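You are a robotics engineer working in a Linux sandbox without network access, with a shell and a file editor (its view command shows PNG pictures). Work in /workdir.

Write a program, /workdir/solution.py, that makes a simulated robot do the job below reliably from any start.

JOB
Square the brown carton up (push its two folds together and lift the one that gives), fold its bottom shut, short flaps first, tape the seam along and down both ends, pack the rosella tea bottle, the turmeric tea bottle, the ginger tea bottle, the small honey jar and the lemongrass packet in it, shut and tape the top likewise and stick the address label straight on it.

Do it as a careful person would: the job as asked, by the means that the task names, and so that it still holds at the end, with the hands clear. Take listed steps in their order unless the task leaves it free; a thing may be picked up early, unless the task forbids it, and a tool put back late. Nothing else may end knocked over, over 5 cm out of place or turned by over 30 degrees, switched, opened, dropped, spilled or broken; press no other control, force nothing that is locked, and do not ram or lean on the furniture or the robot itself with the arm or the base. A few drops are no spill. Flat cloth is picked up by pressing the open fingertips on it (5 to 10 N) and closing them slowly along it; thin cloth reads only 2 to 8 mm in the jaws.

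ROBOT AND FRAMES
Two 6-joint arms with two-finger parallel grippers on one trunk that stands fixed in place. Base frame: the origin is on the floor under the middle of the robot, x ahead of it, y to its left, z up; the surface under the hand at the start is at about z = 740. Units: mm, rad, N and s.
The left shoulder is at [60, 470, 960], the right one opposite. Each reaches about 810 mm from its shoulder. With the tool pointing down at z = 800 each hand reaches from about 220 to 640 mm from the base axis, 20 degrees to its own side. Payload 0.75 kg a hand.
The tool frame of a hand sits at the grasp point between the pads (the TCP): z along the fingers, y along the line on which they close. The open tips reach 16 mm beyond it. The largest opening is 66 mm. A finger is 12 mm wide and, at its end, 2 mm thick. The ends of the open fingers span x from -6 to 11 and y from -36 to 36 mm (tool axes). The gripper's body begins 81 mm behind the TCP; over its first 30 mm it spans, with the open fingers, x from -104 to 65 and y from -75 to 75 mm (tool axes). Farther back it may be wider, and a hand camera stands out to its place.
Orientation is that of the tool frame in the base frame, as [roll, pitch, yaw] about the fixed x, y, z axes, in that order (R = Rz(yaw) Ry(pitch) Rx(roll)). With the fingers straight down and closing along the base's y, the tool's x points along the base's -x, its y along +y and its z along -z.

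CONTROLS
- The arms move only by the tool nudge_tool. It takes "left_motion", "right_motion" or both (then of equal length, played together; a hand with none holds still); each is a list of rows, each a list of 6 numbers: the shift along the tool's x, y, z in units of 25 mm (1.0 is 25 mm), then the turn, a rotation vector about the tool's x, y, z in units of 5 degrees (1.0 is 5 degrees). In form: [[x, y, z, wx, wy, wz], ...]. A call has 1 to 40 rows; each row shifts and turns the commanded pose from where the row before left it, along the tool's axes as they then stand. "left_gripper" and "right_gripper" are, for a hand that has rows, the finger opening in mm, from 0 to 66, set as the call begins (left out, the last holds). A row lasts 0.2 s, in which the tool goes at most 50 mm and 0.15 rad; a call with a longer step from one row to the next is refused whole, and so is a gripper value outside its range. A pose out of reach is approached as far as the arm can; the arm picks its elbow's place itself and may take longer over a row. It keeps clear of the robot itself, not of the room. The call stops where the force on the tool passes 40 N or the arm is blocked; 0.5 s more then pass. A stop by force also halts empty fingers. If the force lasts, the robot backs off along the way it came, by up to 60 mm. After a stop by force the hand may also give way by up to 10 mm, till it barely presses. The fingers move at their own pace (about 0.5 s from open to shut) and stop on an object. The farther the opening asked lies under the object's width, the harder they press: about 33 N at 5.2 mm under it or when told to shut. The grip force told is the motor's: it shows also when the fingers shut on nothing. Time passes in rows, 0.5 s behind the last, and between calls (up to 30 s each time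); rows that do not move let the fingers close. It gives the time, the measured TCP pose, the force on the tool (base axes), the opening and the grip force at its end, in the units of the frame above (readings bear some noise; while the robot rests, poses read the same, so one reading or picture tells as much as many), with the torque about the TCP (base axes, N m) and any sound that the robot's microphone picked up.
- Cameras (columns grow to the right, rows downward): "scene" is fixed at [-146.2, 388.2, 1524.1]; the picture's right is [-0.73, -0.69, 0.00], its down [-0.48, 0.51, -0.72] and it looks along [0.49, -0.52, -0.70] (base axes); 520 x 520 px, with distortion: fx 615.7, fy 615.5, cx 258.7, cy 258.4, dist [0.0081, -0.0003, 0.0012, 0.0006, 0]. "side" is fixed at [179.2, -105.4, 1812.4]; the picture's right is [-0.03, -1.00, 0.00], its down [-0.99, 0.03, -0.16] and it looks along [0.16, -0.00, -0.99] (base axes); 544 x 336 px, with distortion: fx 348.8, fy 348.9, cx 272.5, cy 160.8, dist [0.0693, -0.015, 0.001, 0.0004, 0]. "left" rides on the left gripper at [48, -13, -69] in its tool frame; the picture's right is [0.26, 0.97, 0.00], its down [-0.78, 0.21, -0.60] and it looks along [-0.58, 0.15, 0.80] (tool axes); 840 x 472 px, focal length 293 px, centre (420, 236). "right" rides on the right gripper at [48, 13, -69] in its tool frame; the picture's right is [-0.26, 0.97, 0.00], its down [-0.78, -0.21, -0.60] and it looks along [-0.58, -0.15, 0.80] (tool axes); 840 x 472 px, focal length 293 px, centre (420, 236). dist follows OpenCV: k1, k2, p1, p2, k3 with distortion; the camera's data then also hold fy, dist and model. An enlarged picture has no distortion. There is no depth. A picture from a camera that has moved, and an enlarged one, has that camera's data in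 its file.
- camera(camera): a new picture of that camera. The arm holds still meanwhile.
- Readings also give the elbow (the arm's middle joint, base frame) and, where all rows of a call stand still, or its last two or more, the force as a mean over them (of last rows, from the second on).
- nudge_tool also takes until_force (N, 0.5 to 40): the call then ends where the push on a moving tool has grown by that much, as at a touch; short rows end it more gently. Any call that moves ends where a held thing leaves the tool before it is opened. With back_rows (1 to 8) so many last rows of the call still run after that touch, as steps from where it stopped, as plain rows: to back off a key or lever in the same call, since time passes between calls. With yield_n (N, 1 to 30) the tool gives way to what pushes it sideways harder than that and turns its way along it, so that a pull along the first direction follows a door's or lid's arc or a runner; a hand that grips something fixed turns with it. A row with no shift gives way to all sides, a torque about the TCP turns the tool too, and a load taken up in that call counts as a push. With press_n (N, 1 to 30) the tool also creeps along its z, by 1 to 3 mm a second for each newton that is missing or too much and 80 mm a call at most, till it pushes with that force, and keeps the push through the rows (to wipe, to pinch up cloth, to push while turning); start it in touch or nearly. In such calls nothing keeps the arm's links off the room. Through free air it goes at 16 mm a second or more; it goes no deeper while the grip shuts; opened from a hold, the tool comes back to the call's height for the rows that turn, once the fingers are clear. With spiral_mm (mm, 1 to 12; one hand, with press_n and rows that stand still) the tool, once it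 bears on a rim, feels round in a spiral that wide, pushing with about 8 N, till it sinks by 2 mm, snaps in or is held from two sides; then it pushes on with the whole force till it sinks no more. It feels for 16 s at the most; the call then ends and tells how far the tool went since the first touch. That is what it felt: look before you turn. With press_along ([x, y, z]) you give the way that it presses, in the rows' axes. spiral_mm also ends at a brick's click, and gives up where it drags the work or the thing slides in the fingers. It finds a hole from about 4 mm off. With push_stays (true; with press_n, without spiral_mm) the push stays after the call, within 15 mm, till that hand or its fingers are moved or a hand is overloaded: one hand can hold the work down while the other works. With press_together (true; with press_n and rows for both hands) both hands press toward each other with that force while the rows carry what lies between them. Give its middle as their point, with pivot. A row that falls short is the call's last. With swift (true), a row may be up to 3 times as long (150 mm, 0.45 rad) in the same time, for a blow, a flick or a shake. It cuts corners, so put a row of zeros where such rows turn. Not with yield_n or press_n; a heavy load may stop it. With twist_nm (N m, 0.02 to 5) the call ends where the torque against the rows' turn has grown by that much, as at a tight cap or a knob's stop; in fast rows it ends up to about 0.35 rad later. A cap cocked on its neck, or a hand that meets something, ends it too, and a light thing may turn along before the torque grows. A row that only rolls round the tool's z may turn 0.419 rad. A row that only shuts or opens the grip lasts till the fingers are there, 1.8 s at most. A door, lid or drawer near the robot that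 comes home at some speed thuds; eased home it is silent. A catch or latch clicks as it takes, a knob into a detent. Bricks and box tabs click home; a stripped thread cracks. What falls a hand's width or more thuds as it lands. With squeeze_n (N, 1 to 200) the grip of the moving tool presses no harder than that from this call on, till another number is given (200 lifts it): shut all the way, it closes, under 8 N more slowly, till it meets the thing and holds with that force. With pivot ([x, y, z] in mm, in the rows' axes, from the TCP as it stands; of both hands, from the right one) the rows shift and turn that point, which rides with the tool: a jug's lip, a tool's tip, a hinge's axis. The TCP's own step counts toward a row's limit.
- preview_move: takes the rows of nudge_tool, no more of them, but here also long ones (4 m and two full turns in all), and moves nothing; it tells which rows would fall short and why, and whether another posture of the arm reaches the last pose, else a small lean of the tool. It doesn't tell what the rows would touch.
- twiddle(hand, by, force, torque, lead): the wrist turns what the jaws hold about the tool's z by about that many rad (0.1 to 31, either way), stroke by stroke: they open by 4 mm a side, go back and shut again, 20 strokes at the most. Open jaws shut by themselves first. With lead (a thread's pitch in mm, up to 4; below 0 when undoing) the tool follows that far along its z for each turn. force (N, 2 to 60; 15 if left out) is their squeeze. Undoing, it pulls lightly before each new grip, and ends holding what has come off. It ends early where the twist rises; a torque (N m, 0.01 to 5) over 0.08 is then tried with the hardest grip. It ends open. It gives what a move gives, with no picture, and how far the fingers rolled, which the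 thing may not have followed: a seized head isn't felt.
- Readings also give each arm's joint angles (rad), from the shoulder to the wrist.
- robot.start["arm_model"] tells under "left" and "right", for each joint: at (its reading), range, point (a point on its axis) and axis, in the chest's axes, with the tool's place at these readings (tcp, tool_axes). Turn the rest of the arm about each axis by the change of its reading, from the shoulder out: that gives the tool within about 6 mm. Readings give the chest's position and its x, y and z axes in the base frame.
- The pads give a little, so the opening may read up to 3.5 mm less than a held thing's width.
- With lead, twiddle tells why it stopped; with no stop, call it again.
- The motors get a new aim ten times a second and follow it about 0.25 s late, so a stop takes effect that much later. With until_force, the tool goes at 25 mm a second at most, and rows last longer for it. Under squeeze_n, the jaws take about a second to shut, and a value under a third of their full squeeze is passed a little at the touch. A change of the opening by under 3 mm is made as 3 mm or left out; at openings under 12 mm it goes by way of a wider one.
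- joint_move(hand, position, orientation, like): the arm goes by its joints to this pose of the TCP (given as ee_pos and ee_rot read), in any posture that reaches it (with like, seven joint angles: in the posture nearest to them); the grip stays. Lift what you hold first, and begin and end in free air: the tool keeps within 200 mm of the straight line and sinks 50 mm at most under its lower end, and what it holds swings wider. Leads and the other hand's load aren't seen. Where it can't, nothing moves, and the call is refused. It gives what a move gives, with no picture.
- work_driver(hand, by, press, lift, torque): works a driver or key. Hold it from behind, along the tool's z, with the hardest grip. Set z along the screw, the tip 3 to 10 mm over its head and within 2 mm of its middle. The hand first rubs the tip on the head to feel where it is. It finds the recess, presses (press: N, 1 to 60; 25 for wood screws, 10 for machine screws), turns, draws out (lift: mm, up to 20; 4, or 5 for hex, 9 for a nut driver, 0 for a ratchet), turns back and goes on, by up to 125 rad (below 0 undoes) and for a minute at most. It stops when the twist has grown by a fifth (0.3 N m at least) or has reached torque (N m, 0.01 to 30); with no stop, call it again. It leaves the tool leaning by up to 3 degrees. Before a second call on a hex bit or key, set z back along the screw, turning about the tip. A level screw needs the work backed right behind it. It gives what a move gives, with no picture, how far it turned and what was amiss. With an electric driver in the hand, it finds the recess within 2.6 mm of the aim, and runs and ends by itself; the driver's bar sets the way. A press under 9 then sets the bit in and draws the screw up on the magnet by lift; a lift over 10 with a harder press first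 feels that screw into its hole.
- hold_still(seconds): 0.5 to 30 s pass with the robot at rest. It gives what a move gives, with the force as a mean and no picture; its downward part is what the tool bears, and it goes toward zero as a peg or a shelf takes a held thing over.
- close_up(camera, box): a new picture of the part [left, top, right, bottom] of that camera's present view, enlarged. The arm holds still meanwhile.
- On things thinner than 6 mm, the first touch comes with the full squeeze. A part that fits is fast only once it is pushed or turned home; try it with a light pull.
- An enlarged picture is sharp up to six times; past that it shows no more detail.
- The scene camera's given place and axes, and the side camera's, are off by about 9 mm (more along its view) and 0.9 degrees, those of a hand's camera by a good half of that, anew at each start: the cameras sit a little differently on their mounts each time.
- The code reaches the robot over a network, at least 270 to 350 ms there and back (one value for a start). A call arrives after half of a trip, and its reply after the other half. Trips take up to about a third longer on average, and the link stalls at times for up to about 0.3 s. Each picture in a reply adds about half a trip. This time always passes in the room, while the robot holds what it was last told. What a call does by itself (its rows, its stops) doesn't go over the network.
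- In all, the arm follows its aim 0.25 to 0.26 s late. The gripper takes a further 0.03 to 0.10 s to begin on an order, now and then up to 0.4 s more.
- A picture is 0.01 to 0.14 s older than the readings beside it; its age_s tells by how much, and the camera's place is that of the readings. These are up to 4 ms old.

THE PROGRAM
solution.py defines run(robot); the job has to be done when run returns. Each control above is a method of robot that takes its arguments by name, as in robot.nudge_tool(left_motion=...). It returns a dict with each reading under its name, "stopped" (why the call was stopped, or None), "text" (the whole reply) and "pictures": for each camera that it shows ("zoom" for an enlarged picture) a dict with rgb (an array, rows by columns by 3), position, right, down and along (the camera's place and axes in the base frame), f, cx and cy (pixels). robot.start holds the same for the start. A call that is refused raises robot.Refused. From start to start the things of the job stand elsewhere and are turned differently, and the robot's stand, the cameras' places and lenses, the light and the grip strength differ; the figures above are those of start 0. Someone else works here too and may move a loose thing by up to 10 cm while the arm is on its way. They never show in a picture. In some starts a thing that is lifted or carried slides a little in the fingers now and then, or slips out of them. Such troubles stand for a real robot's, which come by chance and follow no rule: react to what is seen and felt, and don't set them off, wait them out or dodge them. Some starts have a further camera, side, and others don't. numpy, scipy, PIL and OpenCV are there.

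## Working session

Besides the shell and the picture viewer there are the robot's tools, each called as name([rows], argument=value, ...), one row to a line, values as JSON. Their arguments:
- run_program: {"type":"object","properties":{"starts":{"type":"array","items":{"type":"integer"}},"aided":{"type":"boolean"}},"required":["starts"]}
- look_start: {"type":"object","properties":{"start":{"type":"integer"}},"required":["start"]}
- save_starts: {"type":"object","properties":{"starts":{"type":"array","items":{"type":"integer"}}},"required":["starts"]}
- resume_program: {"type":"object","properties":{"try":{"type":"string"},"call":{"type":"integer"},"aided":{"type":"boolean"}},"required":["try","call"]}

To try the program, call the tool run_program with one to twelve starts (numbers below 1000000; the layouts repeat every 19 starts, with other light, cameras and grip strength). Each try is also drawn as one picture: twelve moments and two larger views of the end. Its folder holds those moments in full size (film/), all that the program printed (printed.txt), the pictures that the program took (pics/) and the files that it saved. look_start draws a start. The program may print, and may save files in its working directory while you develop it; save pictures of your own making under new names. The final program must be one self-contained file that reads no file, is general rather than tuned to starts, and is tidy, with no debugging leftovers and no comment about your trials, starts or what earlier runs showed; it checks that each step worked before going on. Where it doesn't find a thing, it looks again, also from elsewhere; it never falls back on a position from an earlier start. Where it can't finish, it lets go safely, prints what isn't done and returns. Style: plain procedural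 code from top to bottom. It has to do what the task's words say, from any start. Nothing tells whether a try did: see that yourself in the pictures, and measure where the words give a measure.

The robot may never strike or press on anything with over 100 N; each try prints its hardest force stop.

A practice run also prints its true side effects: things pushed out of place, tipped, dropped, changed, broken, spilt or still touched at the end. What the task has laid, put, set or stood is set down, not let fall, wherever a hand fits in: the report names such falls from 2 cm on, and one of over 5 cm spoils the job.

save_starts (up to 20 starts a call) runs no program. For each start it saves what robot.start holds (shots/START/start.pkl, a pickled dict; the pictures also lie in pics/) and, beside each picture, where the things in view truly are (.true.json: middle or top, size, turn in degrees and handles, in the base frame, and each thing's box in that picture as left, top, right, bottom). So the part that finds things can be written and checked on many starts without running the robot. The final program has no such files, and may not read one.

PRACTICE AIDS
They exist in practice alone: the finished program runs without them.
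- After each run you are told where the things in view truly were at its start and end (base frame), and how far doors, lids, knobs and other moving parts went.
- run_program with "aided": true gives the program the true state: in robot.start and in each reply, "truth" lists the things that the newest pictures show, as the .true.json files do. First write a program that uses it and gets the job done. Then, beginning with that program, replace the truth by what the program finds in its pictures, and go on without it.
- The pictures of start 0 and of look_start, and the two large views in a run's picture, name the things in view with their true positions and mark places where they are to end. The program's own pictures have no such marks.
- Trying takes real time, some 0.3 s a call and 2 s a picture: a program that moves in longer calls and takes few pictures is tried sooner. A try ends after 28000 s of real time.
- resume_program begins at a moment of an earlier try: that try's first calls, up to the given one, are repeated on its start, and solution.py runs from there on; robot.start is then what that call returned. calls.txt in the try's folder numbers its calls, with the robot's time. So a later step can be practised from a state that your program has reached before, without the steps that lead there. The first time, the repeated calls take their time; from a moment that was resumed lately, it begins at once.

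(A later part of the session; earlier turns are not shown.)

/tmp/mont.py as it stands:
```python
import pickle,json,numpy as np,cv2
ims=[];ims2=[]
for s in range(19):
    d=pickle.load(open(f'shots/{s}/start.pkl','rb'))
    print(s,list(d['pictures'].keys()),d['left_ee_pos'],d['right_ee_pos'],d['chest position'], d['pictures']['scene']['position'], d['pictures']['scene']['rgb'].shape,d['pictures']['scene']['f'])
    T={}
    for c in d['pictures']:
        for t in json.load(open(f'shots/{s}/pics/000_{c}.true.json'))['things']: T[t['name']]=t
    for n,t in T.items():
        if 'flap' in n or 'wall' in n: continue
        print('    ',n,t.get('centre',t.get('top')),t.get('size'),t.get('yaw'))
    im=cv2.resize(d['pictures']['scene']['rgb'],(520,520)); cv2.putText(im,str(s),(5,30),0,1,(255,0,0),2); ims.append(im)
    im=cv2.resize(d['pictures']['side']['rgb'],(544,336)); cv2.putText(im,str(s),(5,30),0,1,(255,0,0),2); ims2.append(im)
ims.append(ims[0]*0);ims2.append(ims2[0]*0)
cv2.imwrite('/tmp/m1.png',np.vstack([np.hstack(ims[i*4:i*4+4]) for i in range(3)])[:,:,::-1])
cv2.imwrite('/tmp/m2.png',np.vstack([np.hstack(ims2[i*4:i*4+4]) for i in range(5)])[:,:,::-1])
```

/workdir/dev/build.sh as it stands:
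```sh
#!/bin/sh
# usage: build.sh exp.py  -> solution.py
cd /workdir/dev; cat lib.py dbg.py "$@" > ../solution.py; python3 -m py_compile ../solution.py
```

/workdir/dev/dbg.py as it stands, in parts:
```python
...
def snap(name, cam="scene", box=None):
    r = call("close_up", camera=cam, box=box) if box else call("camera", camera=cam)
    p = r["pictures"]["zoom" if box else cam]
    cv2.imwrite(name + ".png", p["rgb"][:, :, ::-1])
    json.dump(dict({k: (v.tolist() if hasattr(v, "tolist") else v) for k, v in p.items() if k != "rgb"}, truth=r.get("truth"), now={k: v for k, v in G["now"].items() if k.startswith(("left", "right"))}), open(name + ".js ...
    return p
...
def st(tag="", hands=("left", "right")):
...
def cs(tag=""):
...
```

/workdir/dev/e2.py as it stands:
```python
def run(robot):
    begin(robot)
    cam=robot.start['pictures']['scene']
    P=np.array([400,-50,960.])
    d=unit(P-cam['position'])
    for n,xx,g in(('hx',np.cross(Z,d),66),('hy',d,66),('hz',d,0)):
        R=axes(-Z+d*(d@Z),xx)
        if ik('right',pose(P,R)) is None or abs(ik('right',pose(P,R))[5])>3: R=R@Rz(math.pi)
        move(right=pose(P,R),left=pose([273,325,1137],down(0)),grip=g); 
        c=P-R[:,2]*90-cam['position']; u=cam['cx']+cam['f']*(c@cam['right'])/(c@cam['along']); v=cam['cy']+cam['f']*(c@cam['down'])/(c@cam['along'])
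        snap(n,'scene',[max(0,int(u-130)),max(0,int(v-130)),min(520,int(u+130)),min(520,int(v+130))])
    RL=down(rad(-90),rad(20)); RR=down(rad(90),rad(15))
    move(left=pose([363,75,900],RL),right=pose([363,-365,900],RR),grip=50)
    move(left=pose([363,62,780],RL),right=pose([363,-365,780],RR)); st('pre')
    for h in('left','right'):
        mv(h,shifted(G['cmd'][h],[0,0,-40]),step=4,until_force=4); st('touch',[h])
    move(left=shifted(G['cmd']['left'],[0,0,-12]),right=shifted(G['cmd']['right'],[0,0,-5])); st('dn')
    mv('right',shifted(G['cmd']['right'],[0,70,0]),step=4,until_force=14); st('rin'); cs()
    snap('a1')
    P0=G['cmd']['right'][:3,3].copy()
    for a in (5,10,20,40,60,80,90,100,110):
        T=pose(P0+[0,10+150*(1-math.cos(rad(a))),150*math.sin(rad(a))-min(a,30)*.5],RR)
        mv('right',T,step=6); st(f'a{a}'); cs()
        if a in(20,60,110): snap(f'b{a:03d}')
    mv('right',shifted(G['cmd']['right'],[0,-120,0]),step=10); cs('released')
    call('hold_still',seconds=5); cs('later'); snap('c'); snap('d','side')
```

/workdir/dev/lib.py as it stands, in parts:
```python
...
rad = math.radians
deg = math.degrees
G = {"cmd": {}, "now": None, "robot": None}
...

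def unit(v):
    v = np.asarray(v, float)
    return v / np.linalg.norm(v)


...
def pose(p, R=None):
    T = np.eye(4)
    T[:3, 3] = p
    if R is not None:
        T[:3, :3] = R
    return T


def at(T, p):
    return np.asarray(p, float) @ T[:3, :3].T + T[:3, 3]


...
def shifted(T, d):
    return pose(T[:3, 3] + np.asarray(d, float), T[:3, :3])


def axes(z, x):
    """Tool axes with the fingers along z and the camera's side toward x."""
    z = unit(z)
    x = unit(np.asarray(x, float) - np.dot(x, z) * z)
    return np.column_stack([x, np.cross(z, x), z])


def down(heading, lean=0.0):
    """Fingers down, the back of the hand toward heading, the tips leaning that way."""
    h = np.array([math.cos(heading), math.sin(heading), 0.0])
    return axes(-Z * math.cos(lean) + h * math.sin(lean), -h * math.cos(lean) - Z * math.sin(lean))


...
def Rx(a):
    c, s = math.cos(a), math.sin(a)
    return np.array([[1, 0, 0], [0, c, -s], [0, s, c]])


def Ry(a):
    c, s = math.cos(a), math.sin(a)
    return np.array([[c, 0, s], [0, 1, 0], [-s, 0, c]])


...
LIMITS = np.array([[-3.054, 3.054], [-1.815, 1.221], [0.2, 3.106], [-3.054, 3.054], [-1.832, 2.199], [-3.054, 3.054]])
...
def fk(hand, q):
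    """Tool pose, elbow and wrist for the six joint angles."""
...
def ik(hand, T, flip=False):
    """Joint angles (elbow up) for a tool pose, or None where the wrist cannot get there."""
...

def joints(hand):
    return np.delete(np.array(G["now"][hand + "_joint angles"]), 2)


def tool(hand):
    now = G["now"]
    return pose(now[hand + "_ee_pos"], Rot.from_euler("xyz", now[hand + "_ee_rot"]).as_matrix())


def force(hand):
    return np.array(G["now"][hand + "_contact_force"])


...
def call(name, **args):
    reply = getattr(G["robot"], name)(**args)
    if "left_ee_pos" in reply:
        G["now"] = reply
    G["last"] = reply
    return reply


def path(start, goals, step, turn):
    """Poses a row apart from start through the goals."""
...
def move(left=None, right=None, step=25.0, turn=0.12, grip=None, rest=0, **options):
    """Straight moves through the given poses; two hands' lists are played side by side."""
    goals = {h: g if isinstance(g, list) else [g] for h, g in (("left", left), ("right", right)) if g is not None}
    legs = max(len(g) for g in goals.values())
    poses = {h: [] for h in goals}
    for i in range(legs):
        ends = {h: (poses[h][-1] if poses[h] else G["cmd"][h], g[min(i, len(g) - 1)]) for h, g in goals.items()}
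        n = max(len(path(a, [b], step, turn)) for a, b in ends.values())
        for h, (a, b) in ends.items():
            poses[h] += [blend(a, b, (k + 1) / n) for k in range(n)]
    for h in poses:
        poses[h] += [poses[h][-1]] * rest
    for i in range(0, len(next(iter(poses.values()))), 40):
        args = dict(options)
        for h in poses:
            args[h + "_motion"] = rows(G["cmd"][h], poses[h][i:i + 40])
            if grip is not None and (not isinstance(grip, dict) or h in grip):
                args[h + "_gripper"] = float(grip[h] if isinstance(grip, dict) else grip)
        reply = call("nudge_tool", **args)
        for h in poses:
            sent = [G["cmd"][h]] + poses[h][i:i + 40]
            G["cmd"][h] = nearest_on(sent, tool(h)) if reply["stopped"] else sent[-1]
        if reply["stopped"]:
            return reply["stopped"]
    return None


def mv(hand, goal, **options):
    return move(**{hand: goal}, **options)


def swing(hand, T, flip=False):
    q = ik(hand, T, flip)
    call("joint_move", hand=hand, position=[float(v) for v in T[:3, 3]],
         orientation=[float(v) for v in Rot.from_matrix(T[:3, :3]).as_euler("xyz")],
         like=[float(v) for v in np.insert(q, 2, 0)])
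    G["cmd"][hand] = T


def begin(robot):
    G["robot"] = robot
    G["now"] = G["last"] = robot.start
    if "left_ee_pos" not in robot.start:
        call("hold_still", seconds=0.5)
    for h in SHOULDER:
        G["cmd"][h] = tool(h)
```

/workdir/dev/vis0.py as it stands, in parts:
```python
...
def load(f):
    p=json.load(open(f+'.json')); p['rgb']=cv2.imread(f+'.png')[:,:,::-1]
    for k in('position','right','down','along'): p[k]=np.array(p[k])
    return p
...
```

View /tmp/a.png

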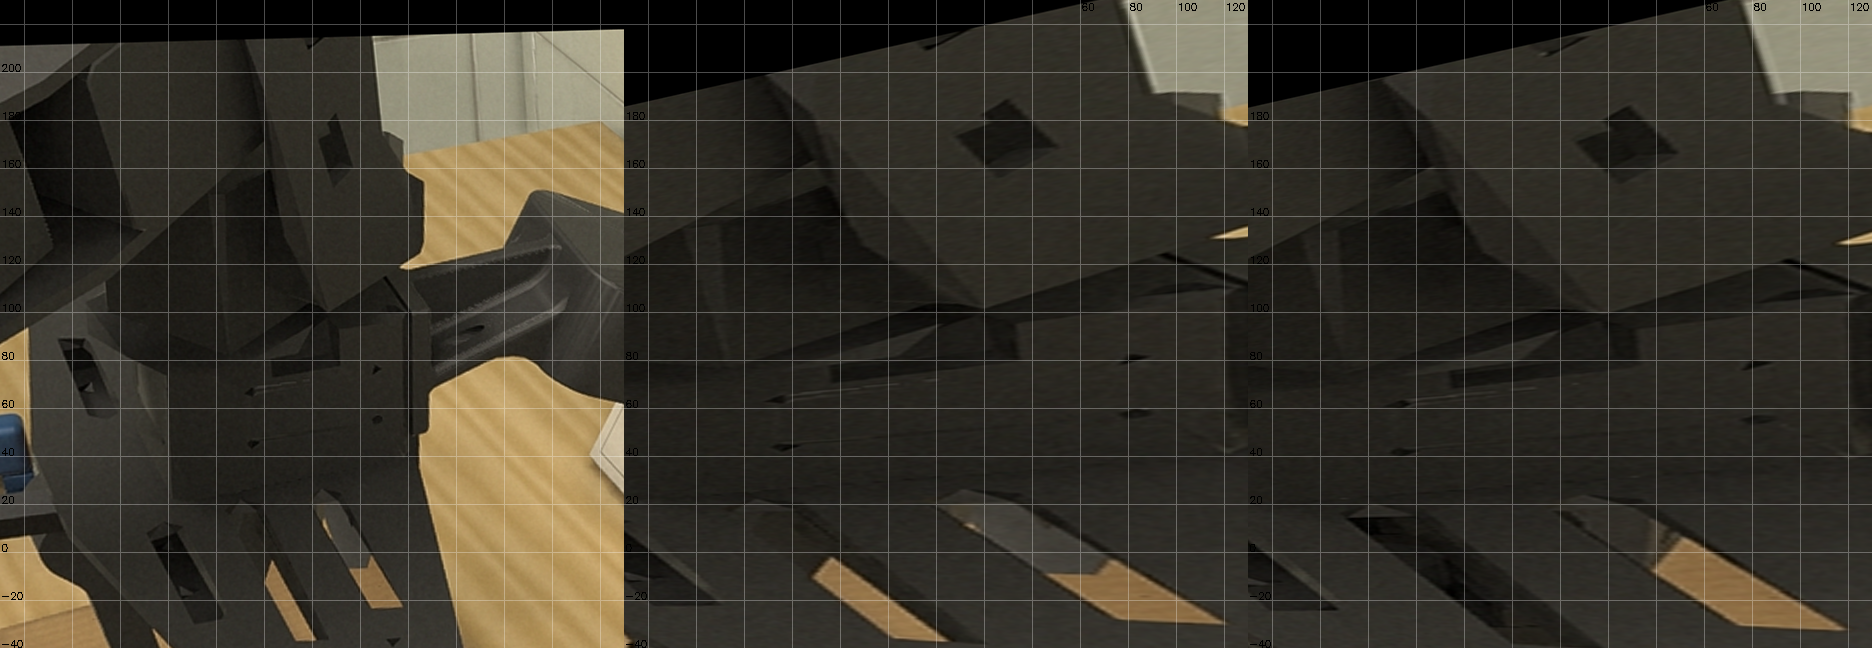

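```bash
cd /workdir/dev && python3 - <<'E'
s=open('lib.py').read()
s=s.replace('''    for h in poses:
        poses[h] += [poses[h][-1]] * rest
''','''    for h in poses:
        poses[h] += [poses[h][-1]] * rest
        if follow(h, poses[h], joints(h)) is None:
            raise Trouble(f"the {h} hand cannot reach {np.round(poses[h][-1][:3, 3])}")
''')
s=s.replace('''        reply = call("nudge_tool", **args)
''','''        reply = call("nudge_tool", **args)
        reply["stopped"] = reply["stopped"] or next((k for k in reply if "out of reach" in k), None)
''')
s=s.replace('''def joints(hand)''','''def follow(hand, poses, q, margin=0.02):
    """The joints along a path from q on, or None if it leaves their range or makes the wrist jump."""
    out = []
    for T in poses:
        options = [a for a in (ik(hand, T), ik(hand, T, True)) if a is not None]
        if not options:
            return None
        new = min(options, key=lambda a: np.abs(a - q).sum())
        if np.abs(new - q).max() > 1.2 or (new < LIMITS[:, 0] + margin).any() or (new > LIMITS[:, 1] - margin).any():
            G["why"] = (len(out), q.round(2).tolist(), new.round(2).tolist())
            return None
        q = new
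        out.append(q)
    return np.array(out)


def joints(hand)''')
s=s.replace('''def unit(v)''','''class Trouble(Exception):
    pass


def unit(v)''',1)
s=s.replace('''def swing(''','''def arc(hand, goal):
    """Poses from the present command to the goal with the joints turning evenly."""
    a, b = ik(hand, G["cmd"][hand]), ik(hand, goal)
    if a is None or b is None:
        raise Trouble(f"the {hand} hand cannot reach {np.round(goal[:3, 3])}")
    n = max(1, math.ceil(np.abs(b - a).max() / 0.1))
    return [fk(hand, a + (b - a) * (i + 1) / n)[0] for i in range(n)]


def travel(left=None, right=None, **options):
    goals = {h: arc(h, g) for h, g in (("left", left), ("right", right)) if g is not None}
    return move(**goals, step=45, turn=0.14, **options)


def swing(''')
open('lib.py','w').write(s)
s=open('dbg.py').read()
s='''_log=open("log.txt","w")
_print=print
def print(*a):
    _print(*a,file=_log,flush=True)
'''+s
s+='''
def handview(name, hand, cam="scene", r=130, back=90):
    zoom(name, at(tool(hand), [0, 0, -back]), r, cam)
def zoom(name, P, r=200, cam="scene"):
    c = CAMS.get(cam) or snap("tmp", cam)
    if cam in ("scene", "side"): CAMS[cam] = c
    d = np.asarray(P) - c["position"]; z = d @ c["along"]
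    u = c["cx"] + c["f"] * (d @ c["right"]) / z; v = c["cy"] + c["f"] * (d @ c["down"]) / z
    H, W = c["rgb"].shape[:2]; k = min(c["f"] * r / z, H / 2); kw = k * W / H
    u = np.clip(u, kw, W - kw); v = np.clip(v, k, H - k)
    return snap(name, cam, [int(u - kw), int(v - k), int(u + kw), int(v + k)])
CAMS = {}
'''
open('dbg.py','w').write(s)
open('tail.py','w').write('''
_run = run
def run(robot):
    try:
        _run(robot)
    except Exception:
        import traceback
        print(traceback.format_exc(), G.get("why")); _print("EXC", traceback.format_exc()[-300:])
''')
E
sed -i 's/"$@" >/"$@" tail.py >/' build.sh
cat > log <<'E'
#!/bin/sh
d=$(ls -d /workdir/runs/* | sort -t/ -k4 -n | tail -1); [ -n "$1" ] && d=$(ls -d /workdir/runs/$(printf %03d $1)_*); cat $d/log.txt | sed 's/  */ /g; s/\[ /[/g; s/ \]/]/g'
E
chmod +x log
python3 - <<'E'
s=open('/workdir/dev/e2.py').read()
a=s.index("    P=np.array"); b=s.index("    RL=")
s=s[:a]+'''    P=np.array([400,-250,960.])
    for n,hd,g in(('hx',0,66),('hy',90,66),('hz',90,0)):
        travel(right=pose(P,down(rad(hd))),left=pose([330,170,930],axes([.2,-1,.1],[0,0,-1])@Ry(rad(20))) if 0 else pose([330,100,960],down(rad(-80),rad(45))),grip={'right':g})
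        zoom(n,P+[0,0,70],150,'left')
'''+s[b:]
s=s.replace("move(left=pose([363,75,900]","travel(left=pose([363,75,900]")
open('/workdir/dev/e2.py','w').write(s)
E
./build.sh e2.py
```

```text
(no output)
```

run_program(starts=[14], aided=true)

```text
start 14: the program ran to its end; ended at 57 s after 32 calls; force stops 0; side effects: none; picture: runs/008_start14/film.png
truly, at the start (base frame, mm): brown carton middle [363.0, -75.0, 742.0], turned -90.0 degrees; rosella tea bottle middle [421.0, 278.0, 795.0], turned 113.0 degrees; brown carton inside top [303.0, -75.0, 818.0], turned -90.0 degrees; turmeric tea bottle middle [247.0, 180.0, 795.0], turned -92.0 degrees; ginger tea bottle middle [251.0, 255.0, 795.0], turned -106.0 degrees; small honey jar middle [316.0, 140.0, 772.0], turned 88.0 degrees; lemongrass packet middle [334.0, 259.0, 770.0], turned 87.0 degrees; address label middle [478.0, 175.0, 815.0], turned -90.0 degrees; brown carton left wall middle [363.0, -40.0, 748.0], turned to 2.0 degrees (shut 90.0, open 0.0); brown carton left bottom flap middle [263.0, -40.0, 748.0], turned to 0.0 degrees (shut 90.0, open 0.0); brown carton front bottom flap middle [259.0, -75.0, 742.0], turned to 0.0 degrees (shut 90.0, open 0.0); brown carton left top flap middle [463.0, -40.0, 748.0], turned to 0.0 degrees (shut 90.0, open 0.0); brown carton front top flap middle [467.0, -75.0, 742.0], turned to 0.0 degrees (shut 90.0, open 0.0); brown carton back wall middle [363.0, -225.0, 751.0], turned to 178.0 degrees (shut 90.0, open 0.0); brown carton back bottom flap middle [259.0, -225.0, 751.0], turned to 0.0 degrees (shut 90.0, open 0.0); brown carton back top flap middle [467.0, -225.0, 751.0], turned to 0.0 degrees (shut 90.0, open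 0.0)
truly, at the end (base frame, mm): brown carton middle [363.0, -75.0, 742.0], turned -90.0 degrees; rosella tea bottle middle [421.0, 278.0, 795.0], turned 113.0 degrees; brown carton inside top [303.0, -75.0, 818.0], turned -90.0 degrees; turmeric tea bottle middle [247.0, 180.0, 795.0], turned -92.0 degrees; ginger tea bottle middle [251.0, 255.0, 795.0], turned -106.0 degrees; small honey jar middle [316.0, 140.0, 772.0], turned 88.0 degrees; lemongrass packet middle [334.0, 259.0, 770.0], turned 87.0 degrees; address label middle [478.0, 175.0, 815.0], turned -90.0 degrees; brown carton left wall middle [363.0, -40.0, 748.0], turned to 2.0 degrees (shut 90.0, open 0.0); brown carton back wall middle [363.0, -225.0, 751.0], turned to 178.0 degrees (shut 90.0, open 0.0); brown carton left top flap middle [463.0, -40.0, 748.0], turned to 0.0 degrees (shut 90.0, open 0.0); brown carton left bottom flap middle [263.0, -40.0, 748.0], turned to 0.0 degrees (shut 90.0, open 0.0); brown carton right top flap middle [463.0, -260.0, 744.0], turned to -0.0 degrees (shut 90.0, open 0.0); brown carton front top flap middle [467.0, -75.0, 742.0], turned to 0.0 degrees (shut 90.0, open 0.0); brown carton back top flap middle [467.0, -225.0, 751.0], turned to 0.0 degrees (shut 90.0, open 0.0); label feeder middle [504.0, 175.0, 777.0], turned -90.0 degrees
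truly, parts that move: brown carton left wall turns from 90 (shut) to 0 (open) degrees: 2 at the start, 2 to 2 on the way, 2 at the end; brown carton left bottom flap turns from 90 (shut) to 0 (open) degrees: 0 at the start, 0 to 0 on the way, 0 at the end; brown carton front bottom flap turns from 90 (shut) to 0 (open) degrees: 0 at the start, 0 to 0 on the way, 0 at the end; brown carton left top flap turns from 90 (shut) to 0 (open) degrees: 0 at the start, 0 to 0 on the way, 0 at the end; brown carton front top flap turns from 90 (shut) to 0 (open) degrees: 0 at the start, 0 to 0 on the way, 0 at the end; brown carton back wall turns from 90 (shut) to 0 (open) degrees: 178 at the start, 178 to 178 on the way, 178 at the end; brown carton back bottom flap turns from 90 (shut) to 0 (open) degrees: 0 at the start, 0 to 0 on the way, 0 at the end; brown carton back top flap turns from 90 (shut) to 0 (open) degrees: 0 at the start, 0 to 0 on the way, 0 at the end
```

```bash
cd /workdir/dev; ./log | cut -c1-230; ./mont.py -c 3 -w 520 hx hy hz b020 b060 b110
```

```text
pre t=18.1 | l p=[366.3 62.4 784.8] e=[3.3 0.4 4.8] w=[-0.3 -0.2 -0.] F=[-0.4 -0.4 2.9] g=50.0 | r p=[364.8 -361.8 784.] e=[1.8 3.2 4.] w=[1.2 -0.4 -0.] F=[2.1 -0.6 2.9] g=49.8
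touch t=20.9 | l p=[364.8 61.9 753.7] e=[1.8 -0.1 0.1] w=[-0.2 -0.2 -0.] F=[-0.2 0.4 3.1] g=49.8 STOP stopped in row 10 (left hand): the force on the tool changed by as much as was asked; the commanded pose now lies on the row's l
touch t=23.5 | r p=[366.6 -361.1 759.] e=[3.6 3.9 -0.2] w=[1.4 -0.7 -0.5] F=[-0.7 1.2 0.7] g=49.6 STOP stopped in row 9 (right hand): the force on the tool changed by as much as was asked; the commanded pose now lies on the row's 
dn t=24.5 | l p=[364.8 62.7 753.8] e=[1.8 0.7 12.2] w=[-0.1 0.2 0.2] F=[-9.7 12.7 19.8] g=48.7 | r p=[367.2 -361.2 758.8] e=[4.2 3.8 4.6] w=[1.5 -1. -0.2] F=[-2.5 -3.2 14.4] g=50.3
rin t=26.4 | l p=[364.1 62.4 753.9] e=[1.1 0.4 12.3] w=[0. 0.4 0.5] F=[-1.9 1.9 4.1] g=49.5 | r p=[367.2 -361.4 758.8] e=[4.2 0.1 4.6] w=[1.6 -0.9 -0.9] F=[-0.2 -1.3 6.7] g=50.4 STOP stopped in row 5 (right hand): the force on the
 C=[363.0, -75.0, 742.0] yaw=-90.0 tilt=0 bb=0 bt=0 bw=178 ft=0 lb=0 lt=0 lw=2
a5 t=28.4 | l p=[364. 62.5 754.] e=[1. 0.5 12.4] w=[0. 0.4 0.5] F=[-2. 1.5 4.4] g=49.5 | r p=[363.6 -353.6 763.9] e=[0.6 -2.7 -0.9] w=[1.4 -0.2 -0.9] F=[-0.2 -0.4 -4.7] g=49.8
 C=[363.0, -75.0, 742.0] yaw=-90.0 tilt=0 bb=0 bt=0 bw=178 ft=0 lb=0 lt=0 lw=2
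a10 t=29.7 | l p=[364. 62.5 754.] e=[1. 0.5 12.4] w=[0. 0.4 0.4] F=[-1.3 1.8 3.5] g=49.5 | r p=[363.5 -352.4 775.2] e=[0.5 -3.2 -0.] w=[1.3 -0.2 -0.9] F=[0.5 -0.4 -5.4] g=49.8
 C=[363.0, -75.0, 742.0] yaw=-90.0 tilt=0 bb=0 bt=0 bw=178 ft=0 lb=0 lt=0 lw=2
a20 t=31.3 | l p=[364. 62.5 754.] e=[1. 0.5 12.4] w=[0. 0.4 0.4] F=[-1.8 1.6 3.9] g=49.5 | r p=[362.5 -346.5 794.7] e=[-0.5 -4. -0.8] w=[1.3 -0.2 -0.9] F=[-1. 0.1 -4.9] g=49.8
 C=[363.0, -75.0, 742.0] yaw=-90.0 tilt=0 bb=0 bt=0 bw=178 ft=0 lb=0 lt=0 lw=2
a40 t=34.4 | l p=[364. 62.5 754.] e=[1. 0.5 12.4] w=[0. 0.4 0.4] F=[-2.1 1.8 4.7] g=49.5 | r p=[362.8 -321.4 834.7] e=[-0.2 -5. -0.9] w=[1.2 -0.2 -0.9] F=[-0.3 -0.9 -5.6] g=49.8
 C=[363.0, -75.0, 742.0] yaw=-90.0 tilt=0 bb=0 bt=0 bw=178 ft=0 lb=0 lt=0 lw=2
a60 t=37.1 | l p=[364. 62.5 754.] e=[1. 0.5 12.4] w=[0. 0.4 0.4] F=[-2.1 1. 3.9] g=49.5 | r p=[363.2 -284.1 868.1] e=[0.2 -7.6 -1.] w=[1. -0.2 -0.9] F=[1.3 0.3 -5.2] g=49.8
 C=[363.0, -75.0, 742.0] yaw=-90.0 tilt=0 bb=0 bt=0 bw=178 ft=0 lb=0 lt=0 lw=2
a80 t=40.2 | l p=[364. 62.5 754.] e=[1. 0.5 12.4] w=[0. 0.4 0.4] F=[-1.7 0.6 2.9] g=49.6 | r p=[364.9 -234.3 893.3] e=[1.9 -6.8 6.4] w=[1. -1. -1.] F=[-5.5 -3.4 -0.8] g=49.8
 C=[363.0, -75.0, 742.0] yaw=-90.0 tilt=0 bb=0 bt=0 bw=178 ft=0 lb=0 lt=0 lw=2
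a90 t=42.0 | l p=[364. 62.5 754.] e=[1. 0.5 12.4] w=[0. 0.4 0.4] F=[-3.1 3.5 4.8] g=49.6 | r p=[366.2 -209.3 896.3] e=[3.2 -7.8 7.1] w=[1. -1. -0.9] F=[-4.9 -2.8 -0.1] g=49.8
 C=[363.0, -75.0, 742.0] yaw=-90.0 tilt=0 bt=0 bw=178 fb=0 ft=0 lb=0 lt=0 lw=2
a100 t=43.9 | l p=[364. 62.5 754.] e=[1. 0.5 12.4] w=[0. 0.4 0.4] F=[-4.1 4.1 4.8] g=49.6 | r p=[366.3 -183.3 894.5] e=[3.3 -7.8 7.6] w=[0.9 -1. -0.9] F=[-4.5 -3.7 -1.2] g=49.8
 C=[363.0, -75.0, 742.0] yaw=-90.0 tilt=0 bt=0 bw=178 fb=0 ft=0 lb=0 lt=0 lw=2
a110 t=45.9 | l p=[364. 62.5 754.] e=[1. 0.5 12.4] w=[0. 0.4 0.4] F=[-4.5 3.8 4.5] g=49.6 | r p=[366.4 -158.5 887.1] e=[3.4 -8.3 6.9] w=[0.7 -0.8 -0.9] F=[-4.4 -4.2 0.8] g=49.8
 C=[363.0, -75.0, 742.0] yaw=-90.0 tilt=0 bt=0 bw=178 fb=0 ft=0 lb=0 lt=0 lw=2
released C=[363.0, -75.0, 742.0] yaw=-90.0 tilt=0 bb=0 bt=0 bw=178 ft=0 lb=0 lt=0 lw=2
later C=[363.0, -75.0, 742.0] yaw=-90.0 tilt=0 bb=0 bt=0 bw=178 ft=0 lb=0 lt=0 lw=2
/workdir/runs/008_start14 6
```

View /tmp/a.png

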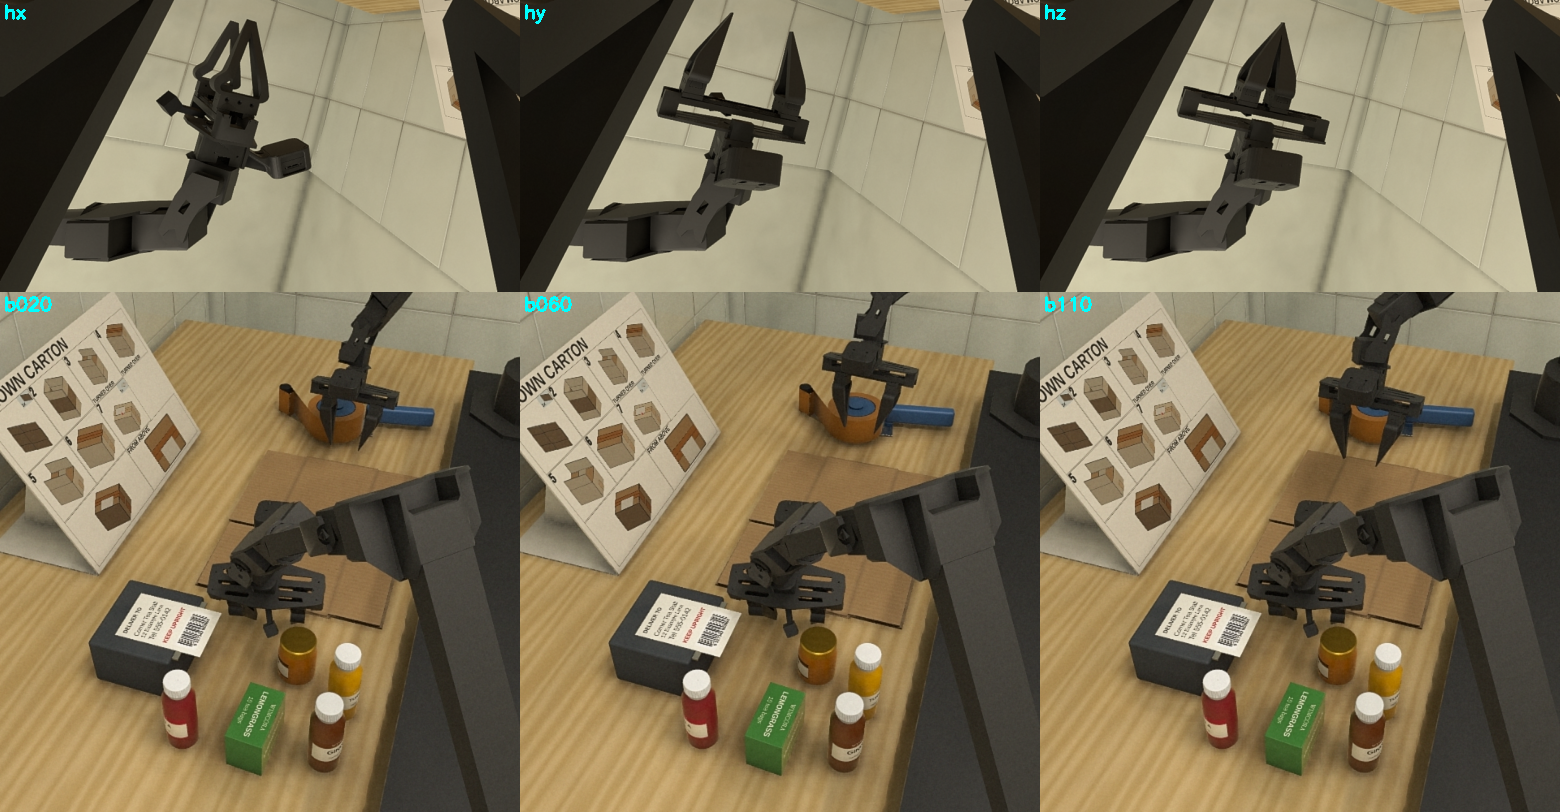

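```bash
cd /workdir/dev && cat >> dbg.py <<'E'
REC = []
_call = call
def call(name, **args):
    if REC: REC[-1]["cmd"] = {h: T.copy() for h, T in G["cmd"].items()}
    r = _call(name, **args)
    REC.append({"name": name, "args": args, "reply": {k: v for k, v in r.items() if k not in ("pictures", "text")}})
    return r
E
cat > tail.py <<'E'

_run = run
def run(robot):
    try:
        _run(robot)
    except Exception:
        import traceback
        print(traceback.format_exc(), G.get("why")); _print("EXC", traceback.format_exc()[-300:])
    if REC: REC[-1]["cmd"] = G["cmd"]
    pickle.dump(REC, open("rec.pkl", "wb"))
E
cat > e2.py <<'E'
def run(robot):
    begin(robot)
    rng=np.random.default_rng(0)
    for h,s in(('left',1),('right',-1)):
        swing(h,pose([330,s*300,1000],down(0)))
    for i in range(14):
        o={h:pose([rng.uniform(280,450),s*rng.uniform(150,400),rng.uniform(950,1050)],down(rad(-s*rng.uniform(0,60)),rad(rng.uniform(-10,45)))@Rx(rng.uniform(-.3,.3))) for h,s in(('left',1),('right',-1))}
        travel(**o,rest=2)
    RL=down(rad(-90),rad(20)); RR=down(rad(90),rad(15))
    travel(left=pose([363,75,900],RL),right=pose([363,-365,900],RR),grip=50)
    move(left=pose([363,58,780],RL),right=pose([363,-360,780],RR)); st('pre')
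    mv('right',shifted(G['cmd']['right'],[0,0,-40]),step=4,until_force=4); st('touch',['right'])
    mv('left',shifted(G['cmd']['left'],[0,0,-33]),step=4); st('dn')
    mv('right',shifted(G['cmd']['right'],[0,25,0]),step=4); st('rin'); cs()
    mv('right',shifted(G['cmd']['right'],[0,20,0]),step=4); st('rin'); cs()
    snap('a1')
    P0=G['cmd']['right'][:3,3].copy()
    for a in (3,6,10,20,40,60,80,90,100,110):
        T=pose(P0+[0,5+150*(1-math.cos(rad(a))),150*math.sin(rad(a))-min(a,30)*.5],RR)
        mv('right',T,step=6); st(f'a{a}'); cs()
        if a in(20,60,110): snap(f'b{a:03d}')
    mv('right',shifted(G['cmd']['right'],[0,-120,0]),step=10); cs('released')
    call('hold_still',seconds=5); cs('later'); snap('c'); snap('d','side')
E
./build.sh e2.py
```

```text
(no output)
```

run_program(starts=[14], aided=true)

```text
start 14: the program ran to its end; ended at 111 s after 40 calls; force stops 0; side effects: none; picture: runs/009_start14/film.png
truly, at the start (base frame, mm): brown carton middle [363.0, -75.0, 742.0], turned -90.0 degrees; rosella tea bottle middle [421.0, 278.0, 795.0], turned 113.0 degrees; brown carton inside top [303.0, -75.0, 818.0], turned -90.0 degrees; turmeric tea bottle middle [247.0, 180.0, 795.0], turned -92.0 degrees; ginger tea bottle middle [251.0, 255.0, 795.0], turned -106.0 degrees; small honey jar middle [316.0, 140.0, 772.0], turned 88.0 degrees; lemongrass packet middle [334.0, 259.0, 770.0], turned 87.0 degrees; address label middle [478.0, 175.0, 815.0], turned -90.0 degrees; brown carton left wall middle [363.0, -40.0, 748.0], turned to 2.0 degrees (shut 90.0, open 0.0); brown carton left bottom flap middle [263.0, -40.0, 748.0], turned to 0.0 degrees (shut 90.0, open 0.0); brown carton front bottom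 flap middle [259.0, -75.0, 742.0], turned to 0.0 degrees (shut 90.0, open 0.0); brown carton left top flap middle [463.0, -40.0, 748.0], turned to 0.0 degrees (shut 90.0, open 0.0); brown carton front top flap middle [467.0, -75.0, 742.0], turned to 0.0 degrees (shut 90.0, open 0.0); brown carton back wall middle [363.0, -225.0, 751.0], turned to 178.0 degrees (shut 90.0, open 0.0); brown carton back bottom flap middle [259.0, -225.0, 751.0], turned to 0.0 degrees (shut 90.0, open 0.0); brown carton back top flap middle [467.0, -225.0, 751.0], turned to 0.0 degrees (shut 90.0, open 0.0)
truly, at the end (base frame, mm): brown carton middle [380.0, -45.0, 742.0], turned -90.0 degrees; rosella tea bottle middle [421.0, 278.0, 795.0], turned 113.0 degrees; brown carton inside top [321.0, -45.0, 818.0], turned -90.0 degrees; turmeric tea bottle middle [247.0, 180.0, 795.0], turned -92.0 degrees; ginger tea bottle middle [251.0, 255.0, 795.0], turned -106.0 degrees; small honey jar middle [316.0, 140.0, 772.0], turned 88.0 degrees; lemongrass packet middle [334.0, 259.0, 770.0], turned 87.0 degrees; address label middle [478.0, 175.0, 815.0], turned -90.0 degrees; brown carton left wall middle [381.0, -10.0, 748.0], turned to 2.0 degrees (shut 90.0, open 0.0); brown carton left bottom flap middle [281.0, -10.0, 748.0], turned to 0.1 degrees (shut 90.0, open 0.0); brown carton left top flap middle [480.0, -10.0, 748.0], turned to 0.1 degrees (shut 90.0, open 0.0); brown carton back wall middle [380.0, -195.0, 751.0], turned to 178.0 degrees (shut 90.0, open 0.0); brown carton front bottom flap middle [277.0, -45.0, 742.0], turned to 0.1 degrees (shut 90.0, open 0.0); brown carton front top flap middle [484.0, -46.0, 742.0], turned to 0.0 degrees (shut 90.0, open 0.0); label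 feeder middle [504.0, 175.0, 777.0], turned -90.0 degrees; brown carton right top flap middle [480.0, -231.0, 744.0], turned to 0.0 degrees (shut 90.0, open 0.0)
truly, parts that move: brown carton left wall turns from 90 (shut) to 0 (open) degrees: 2 at the start, 2 to 2.1 on the way, 2 at the end; brown carton left bottom flap turns from 90 (shut) to 0 (open) degrees: 0 at the start, 0 to 0.1 on the way, 0.1 at the end; brown carton front bottom flap turns from 90 (shut) to 0 (open) degrees: 0 at the start, 0 to 0.1 on the way, 0.1 at the end; brown carton left top flap turns from 90 (shut) to 0 (open) degrees: 0 at the start, 0 to 0.1 on the way, 0.1 at the end; brown carton front top flap turns from 90 (shut) to 0 (open) degrees: 0 at the start, 0 to 0 on the way, 0 at the end; brown carton back wall turns from 90 (shut) to 0 (open) degrees: 178 at the start, 178 to 178 on the way, 178 at the end; brown carton back bottom flap turns from 90 (shut) to 0 (open) degrees: 0 at the start, 0 to 0 on the way, 0 at the end; brown carton back top flap turns from 90 (shut) to 0 (open) degrees: 0 at the start, 0 to 0.4 on the way, 0.4 at the end
```

```bash
cd /workdir/dev; ./log | sed 's/ w=[^]]*]//g; s/ g=[0-9.]*//g' | cut -c1-200; ./mont.py -c 4 -w 400 b020 b060 b110 c
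```

```text
pre t=68.6 | l p=[361.6 63.5 775.4] e=[-1.4 5.5 -4.6] F=[-3.1 4.3 2.7] | r p=[362.4 -362.3 781.1] e=[-0.6 -2.3 1.1] F=[1.4 0.5 2.8]
touch t=71.0 | r p=[361.8 -360.8 758.1] e=[-1.2 -0.8 0.1] F=[0.6 1.3 2.9] STOP stopped in row 8 (right hand): the force on the tool changed by as much as was asked; the commanded pose now lies on the 
dn t=73.7 | l p=[362.5 62.7 754.2] e=[-0.5 4.7 7.2] F=[-8.3 10.9 19.] | r p=[361.7 -361.1 758.] e=[-1.3 -1.1 0.] F=[0. -1.4 -0.2]
rin t=76.1 | l p=[362.5 62.7 754.2] e=[-0.5 4.7 7.2] F=[-9.1 11.4 19.1] | r p=[360.5 -337.8 760.1] e=[-2.5 -2.8 2.1] F=[-3.4 -1.5 2.9]
 C=[364.0, -71.0, 742.0] yaw=-91.0 tilt=0 bb=0 bt=0 bw=178 ft=0 lb=0 lt=0 lw=2
rin t=77.9 | l p=[362.6 62.7 754.2] e=[-0.4 4.7 7.2] F=[-8.8 10.7 19.6] | r p=[360.6 -320.4 759.] e=[-2.4 -5.4 1.] F=[-5. -4.9 3.]
 C=[366.0, -54.0, 742.0] yaw=-92.0 tilt=0 bb=0 bt=0 bw=178 fb=0 lb=0 lt=0 lw=2
a3 t=79.7 | l p=[362.6 62.7 754.2] e=[-0.4 4.7 7.2] F=[-9.1 12. 19.7] | r p=[359.8 -320.2 759.2] e=[-3.2 -10.4 -5.2] F=[-2.4 -5.8 -5.]
 C=[366.0, -54.0, 742.0] yaw=-93.0 tilt=0 bb=0 bt=0 bw=178 fb=0 lb=0 lt=0 lw=2
a6 t=81.0 | l p=[362.6 62.8 754.2] e=[-0.4 4.8 7.2] F=[-9.3 13.1 19.9] | r p=[359. -320.1 763.8] e=[-4. -10.9 -6.9] F=[-1. -5.7 -6.7]
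 C=[366.0, -54.0, 743.0] yaw=-93.0 tilt=1 bb=0 bt=0 bw=178 fb=0 lb=0 lt=0 lw=2
a10 t=82.2 | l p=[362.6 62.8 754.1] e=[-0.4 4.8 7.1] F=[-9. 13.5 20.] | r p=[359.1 -319.6 772.7] e=[-3.9 -11.9 -6.3] F=[-0.7 -5.8 -6.6]
 C=[366.0, -54.0, 746.0] yaw=-93.0 tilt=2 bb=0 bt=0 bw=178 fb=0 lb=0 lt=0 lw=2
a20 t=83.9 | l p=[362.7 63. 754.1] e=[-0.3 5. 7.1] F=[-8.7 12.4 20.2] | r p=[360.3 -318.4 791.8] e=[-2.7 -17.4 -7.5] F=[-0.6 -9.3 -7.2]
 C=[366.0, -53.0, 752.0] yaw=-93.0 tilt=5 bt=0 bw=178 fb=0 ft=0 lb=0 lt=0 lw=2
a40 t=86.8 | l p=[365. 64.4 753.9] e=[2. 6.4 6.9] F=[-7.6 13.4 19.9] | r p=[369.5 -312. 829.8] e=[6.5 -37.1 -9.6] F=[-0.1 -20.4 -3.1]
 C=[370.0, -50.0, 763.0] yaw=-91.0 tilt=11 bb=0 bt=0 bw=178 fb=-0 ft=0 lb=0 lt=0 lw=2
a60 t=89.4 | l p=[372.8 72.5 754.2] e=[9.8 14.5 7.2] F=[-1.5 4. 5.6] | r p=[384.4 -299.2 856.5] e=[21.4 -24.3 17.1] F=[1. 0.2 1.1] STOP stopped in row 9 (right hand): the arm was blocked (hand on some
 C=[380.0, -40.0, 770.0] yaw=-90.0 tilt=15 bt=0 bw=178 fb=-0 ft=0 lb=0 lt=0 lw=2
a80 t=94.5 | l p=[372.6 72.3 754.2] e=[9.6 14.3 7.2] F=[-2.5 2.5 0.8] | r p=[384.1 -210.9 900.] e=[21.1 -24.9 9.3] F=[-5.3 -3.1 -0.2] <stops so far: 1>
 C=[380.0, -45.0, 742.0] yaw=-90.0 tilt=0 bt=0 bw=178 fb=0 ft=0 lb=0 lt=0 lw=2
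a90 t=96.3 | l p=[372.6 72.3 754.2] e=[9.6 14.3 7.2] F=[-2.4 2.3 0.7] | r p=[384.2 -184.8 901.4] e=[21.2 -24.8 8.4] F=[-5.8 -5. 0.4] <stops so far: 1>
 C=[380.0, -45.0, 742.0] yaw=-90.0 tilt=0 bt=0 bw=178 fb=0 ft=0 lb=0 lt=0 lw=2
a100 t=98.2 | l p=[372.6 72.3 754.2] e=[9.6 14.3 7.2] F=[-1.9 3.2 0.] | r p=[385.2 -158.5 898.2] e=[22.2 -24.5 7.5] F=[-6.3 -4.6 0.2] <stops so far: 1>
 C=[380.0, -45.0, 742.0] yaw=-90.0 tilt=0 bt=0 bw=178 fb=0 ft=0 lb=0 lt=0 lw=2
a110 t=100.0 | l p=[372.6 72.3 754.2] e=[9.6 14.3 7.2] F=[-3.3 2.4 -0.2] | r p=[385.6 -135. 888.2] e=[22.6 -26.3 4.2] F=[-4.2 -6.2 1.] <stops so far: 1>
 C=[380.0, -45.0, 742.0] yaw=-90.0 tilt=0 bt=0 bw=178 fb=0 ft=0 lb=0 lt=0 lw=2
released C=[380.0, -45.0, 742.0] yaw=-90.0 tilt=0 bt=0 bw=178 fb=0 ft=0 lb=0 lt=0 lw=2
later C=[380.0, -45.0, 742.0] yaw=-90.0 tilt=0 bt=0 bw=178 fb=0 ft=0 lb=0 lt=0 lw=2
/workdir/runs/009_start14 4
```

View /tmp/a.png

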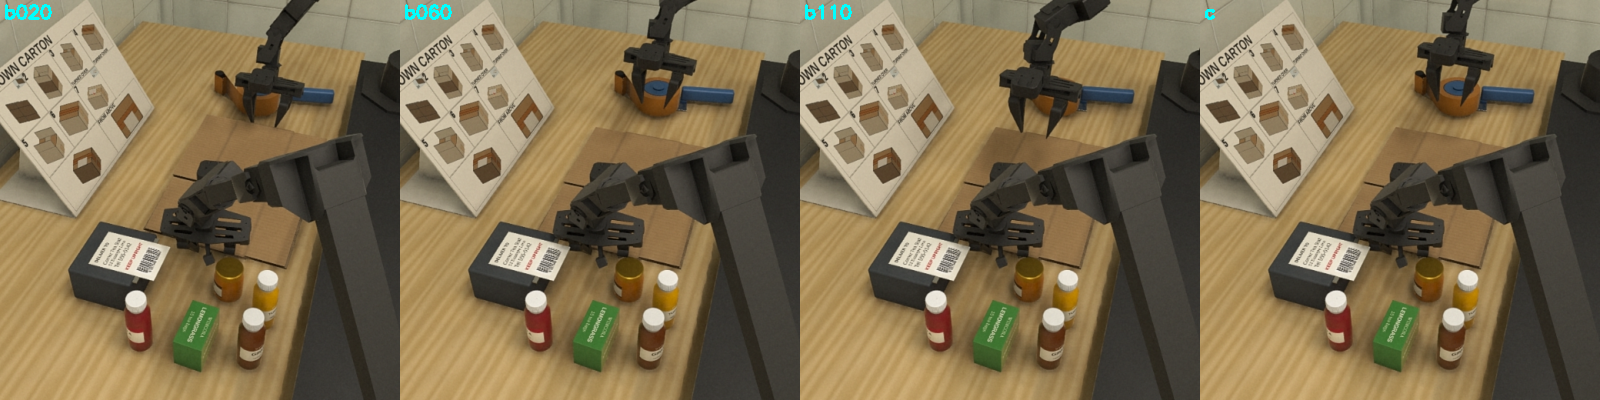

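```bash
cd /workdir/dev; cat > /tmp/t.py <<'E'
import sys; sys.path.insert(0,'/workdir/dev')
from lib import *
import pickle
np.set_printoptions(precision=3,suppress=True,linewidth=200)
R=pickle.load(open('/workdir/runs/009_start14/rec.pkl','rb'))
def jac(h,q):
    T=fk(h,q)[0]; J=np.zeros((6,6))
    for i in range(6):
        d=np.zeros(6); d[i]=1e-5; U=fk(h,q+d)[0]
        J[:3,i]=(U[:3,3]-T[:3,3])/1e-2; J[3:,i]=Rot.from_matrix(U[:3,:3]@T[:3,:3].T).as_rotvec()/1e-5
    return J
D={'left':[],'right':[]}
for i,r in enumerate(R):
    if r['reply']['stopped']: print(i,r['reply']['stopped'])
    if 'left_ee_pos' not in r['reply'] or i<1 or i>27: continue
    G['now']=r['reply']
    for h in D:
        q=ik(h,tool(h)); dq=q-ik(h,r['cmd'][h]); tau=jac(h,q).T@np.r_[r['reply'].get(h+'_mean force',force(h)),r['reply'][h+'_moment']]
        D[h].append(np.r_[dq,tau])
        if h=='right': print(i,np.degrees(dq).round(2),tau.round(2))
for h in D:
    A=np.array(D[h])
    for j in range(6):
        c=np.polyfit(A[:,6+j],A[:,j],1); print(h,j,'k',1/c[0],'off',deg(c[1]),'res deg',deg(np.std(A[:,j]-np.polyval(c,A[:,6+j]))))
E
python3 /tmp/t.py
```

```text
1 [ 0.25  1.14  0.11 -0.11  0.04  0.3 ] [ 0.18 -0.13 -2.06  0.09 -1.13  0.01]
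2 [ 0.06  0.56  0.06 -0.47 -0.03  0.23] [-0.23 -0.58 -1.14  0.21 -0.42 -0.01]
3 [-0.32  0.9   0.2   0.33  0.09 -0.52] [ 0.39  0.16 -2.01 -0.17 -1.15  0.04]
4 [ 0.08  0.17  0.78 -0.15 -0.22  0.34] [ 0.3   0.4   2.18 -0.11  1.11  0.02]
5 [-0.12  0.07  1.1   0.07 -0.53 -0.01] [-0.07  0.61  2.32  0.1   1.19 -0.01]
6 [ 0.18  0.12  0.91 -0.27 -0.21  0.15] [ 0.55  0.53  2.27 -0.19  1.21  0.01]
7 [-0.    0.97 -0.07  0.39 -0.07 -0.33] [ 0.48 -0.15 -1.62 -0.05 -0.96  0.03]
8 [ 0.02  0.17  0.7   0.11  0.08 -0.01] [-0.07  0.63  2.29  0.16  1.16 -0.02]
9 [ 0.31  0.95  0.09 -0.54 -0.03  0.49] [-0.21  0.32 -1.63  0.14 -0.61 -0.06]
10 [-0.14 -0.02  1.14  0.24 -0.37 -0.31] [-0.42  0.45  2.09  0.11  1.02  0.04]
11 [-0.03  0.89  0.27 -0.69  0.43  0.42] [ 0.01  0.02 -1.89 -0.07 -1.   -0.05]
12 [-0.32  0.03  1.07  0.41 -0.3  -0.49] [-0.41  0.41  2.26  0.12  1.22  0.03]
13 [ 0.26  0.94  0.62 -0.37 -0.21  0.23] [-0.55  0.37 -2.13  0.1  -1.27 -0.04]
14 [-0.05  0.96  0.41  0.15 -0.48  0.24] [ 0.17 -0.01 -2.11  0.02 -1.57  0.03]
15 [-0.01  1.03  0.82  0.43 -0.05 -0.16] [ 0.27  1.2   0.79  0.34 -0.39  0.01]
16 [ 0.35  0.1   0.14 -0.42  0.08  0.42] [ 0.24 -0.85 -1.01  0.16  0.   -0.05]
17 [-0.3  -0.22 -0.05 -0.74  0.55  0.69] [ 0.07 -1.06 -1.04  0.11 -0.11 -0.04]
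18 stopped in row 8 (right hand): the force on the tool changed by as much as was asked; the commanded pose now lies on the row's line, as far along as the tool got
18 [-0.09 -0.02 -0.02 -0.49  0.41  1.13] [ 0.26 -1.08 -0.81  0.26 -0.02  0.07]
19 [-0.15 -0.   -0.03 -0.52  0.47  0.88] [-0.52  0.    0.04 -0.04 -0.2   0.07]
20 [-0.42 -0.5   0.23 -0.79  0.92  0.76] [-0.02 -0.03  1.39 -0.08  0.82  0.07]
21 [-0.73 -0.42  0.44 -0.79  0.65  0.28] [-0.69  0.41  2.51 -0.45  1.02  0.01]
23 [-1.33  0.57  0.49 -1.    0.3  -0.15] [-1.37  2.33  2.52 -0.75  0.12 -0.05]
24 [-1.29  0.85  0.46 -1.25  0.32  0.09] [-1.5   2.6   2.18 -0.8  -0.12 -0.09]
25 [-1.46  0.7   0.55 -1.23  0.44 -0.08] [-1.57  2.53  2.13 -0.86 -0.13 -0.09]
26 [-2.28  0.72  0.77 -1.43  0.49 -0.8 ] [-2.58  2.85  2.76 -1.37 -0.07 -0.16]
29 stopped in row 9 (right hand): the arm was blocked (hand on something outside); the commanded pose is now the measured one
left 0 k 728.4590348121274 off -0.036787908352524365 res deg 0.23467518046558603
left 1 k 229.24146859391735 off 0.49064847609134693 res deg 0.38460322183008727
left 2 k 306.91883379024597 off 0.352542679570262 res deg 0.20774924022713565
left 3 k 126.36353292014547 off -0.41254002994391603 res deg 0.47044399480115556
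left 4 k 196.51610738991323 off 0.28493837378760756 res deg 0.47961909446110895
left 5 k 10.28771289803348 off 0.418561229095798 res deg 0.46555178925932444
right 0 k 75.6059825749504 off -0.07994553928373112 res deg 0.2885204843047282
right 1 k 397.8424564917622 off 0.35725924895574723 res deg 0.4656614370139651
right 2 k 412.90329012829733 off 0.39137706719897963 res deg 0.2723917144442925
right 3 k 60.3688189141096 off -0.2505524551680877 res deg 0.37479323771865464
right 4 k -53762.3147906219 off 0.11161377764249317 res deg 0.3672621412349127
right 5 k 21.201272703932958 off 0.17789845822051176 res deg 0.4228465839655946
```

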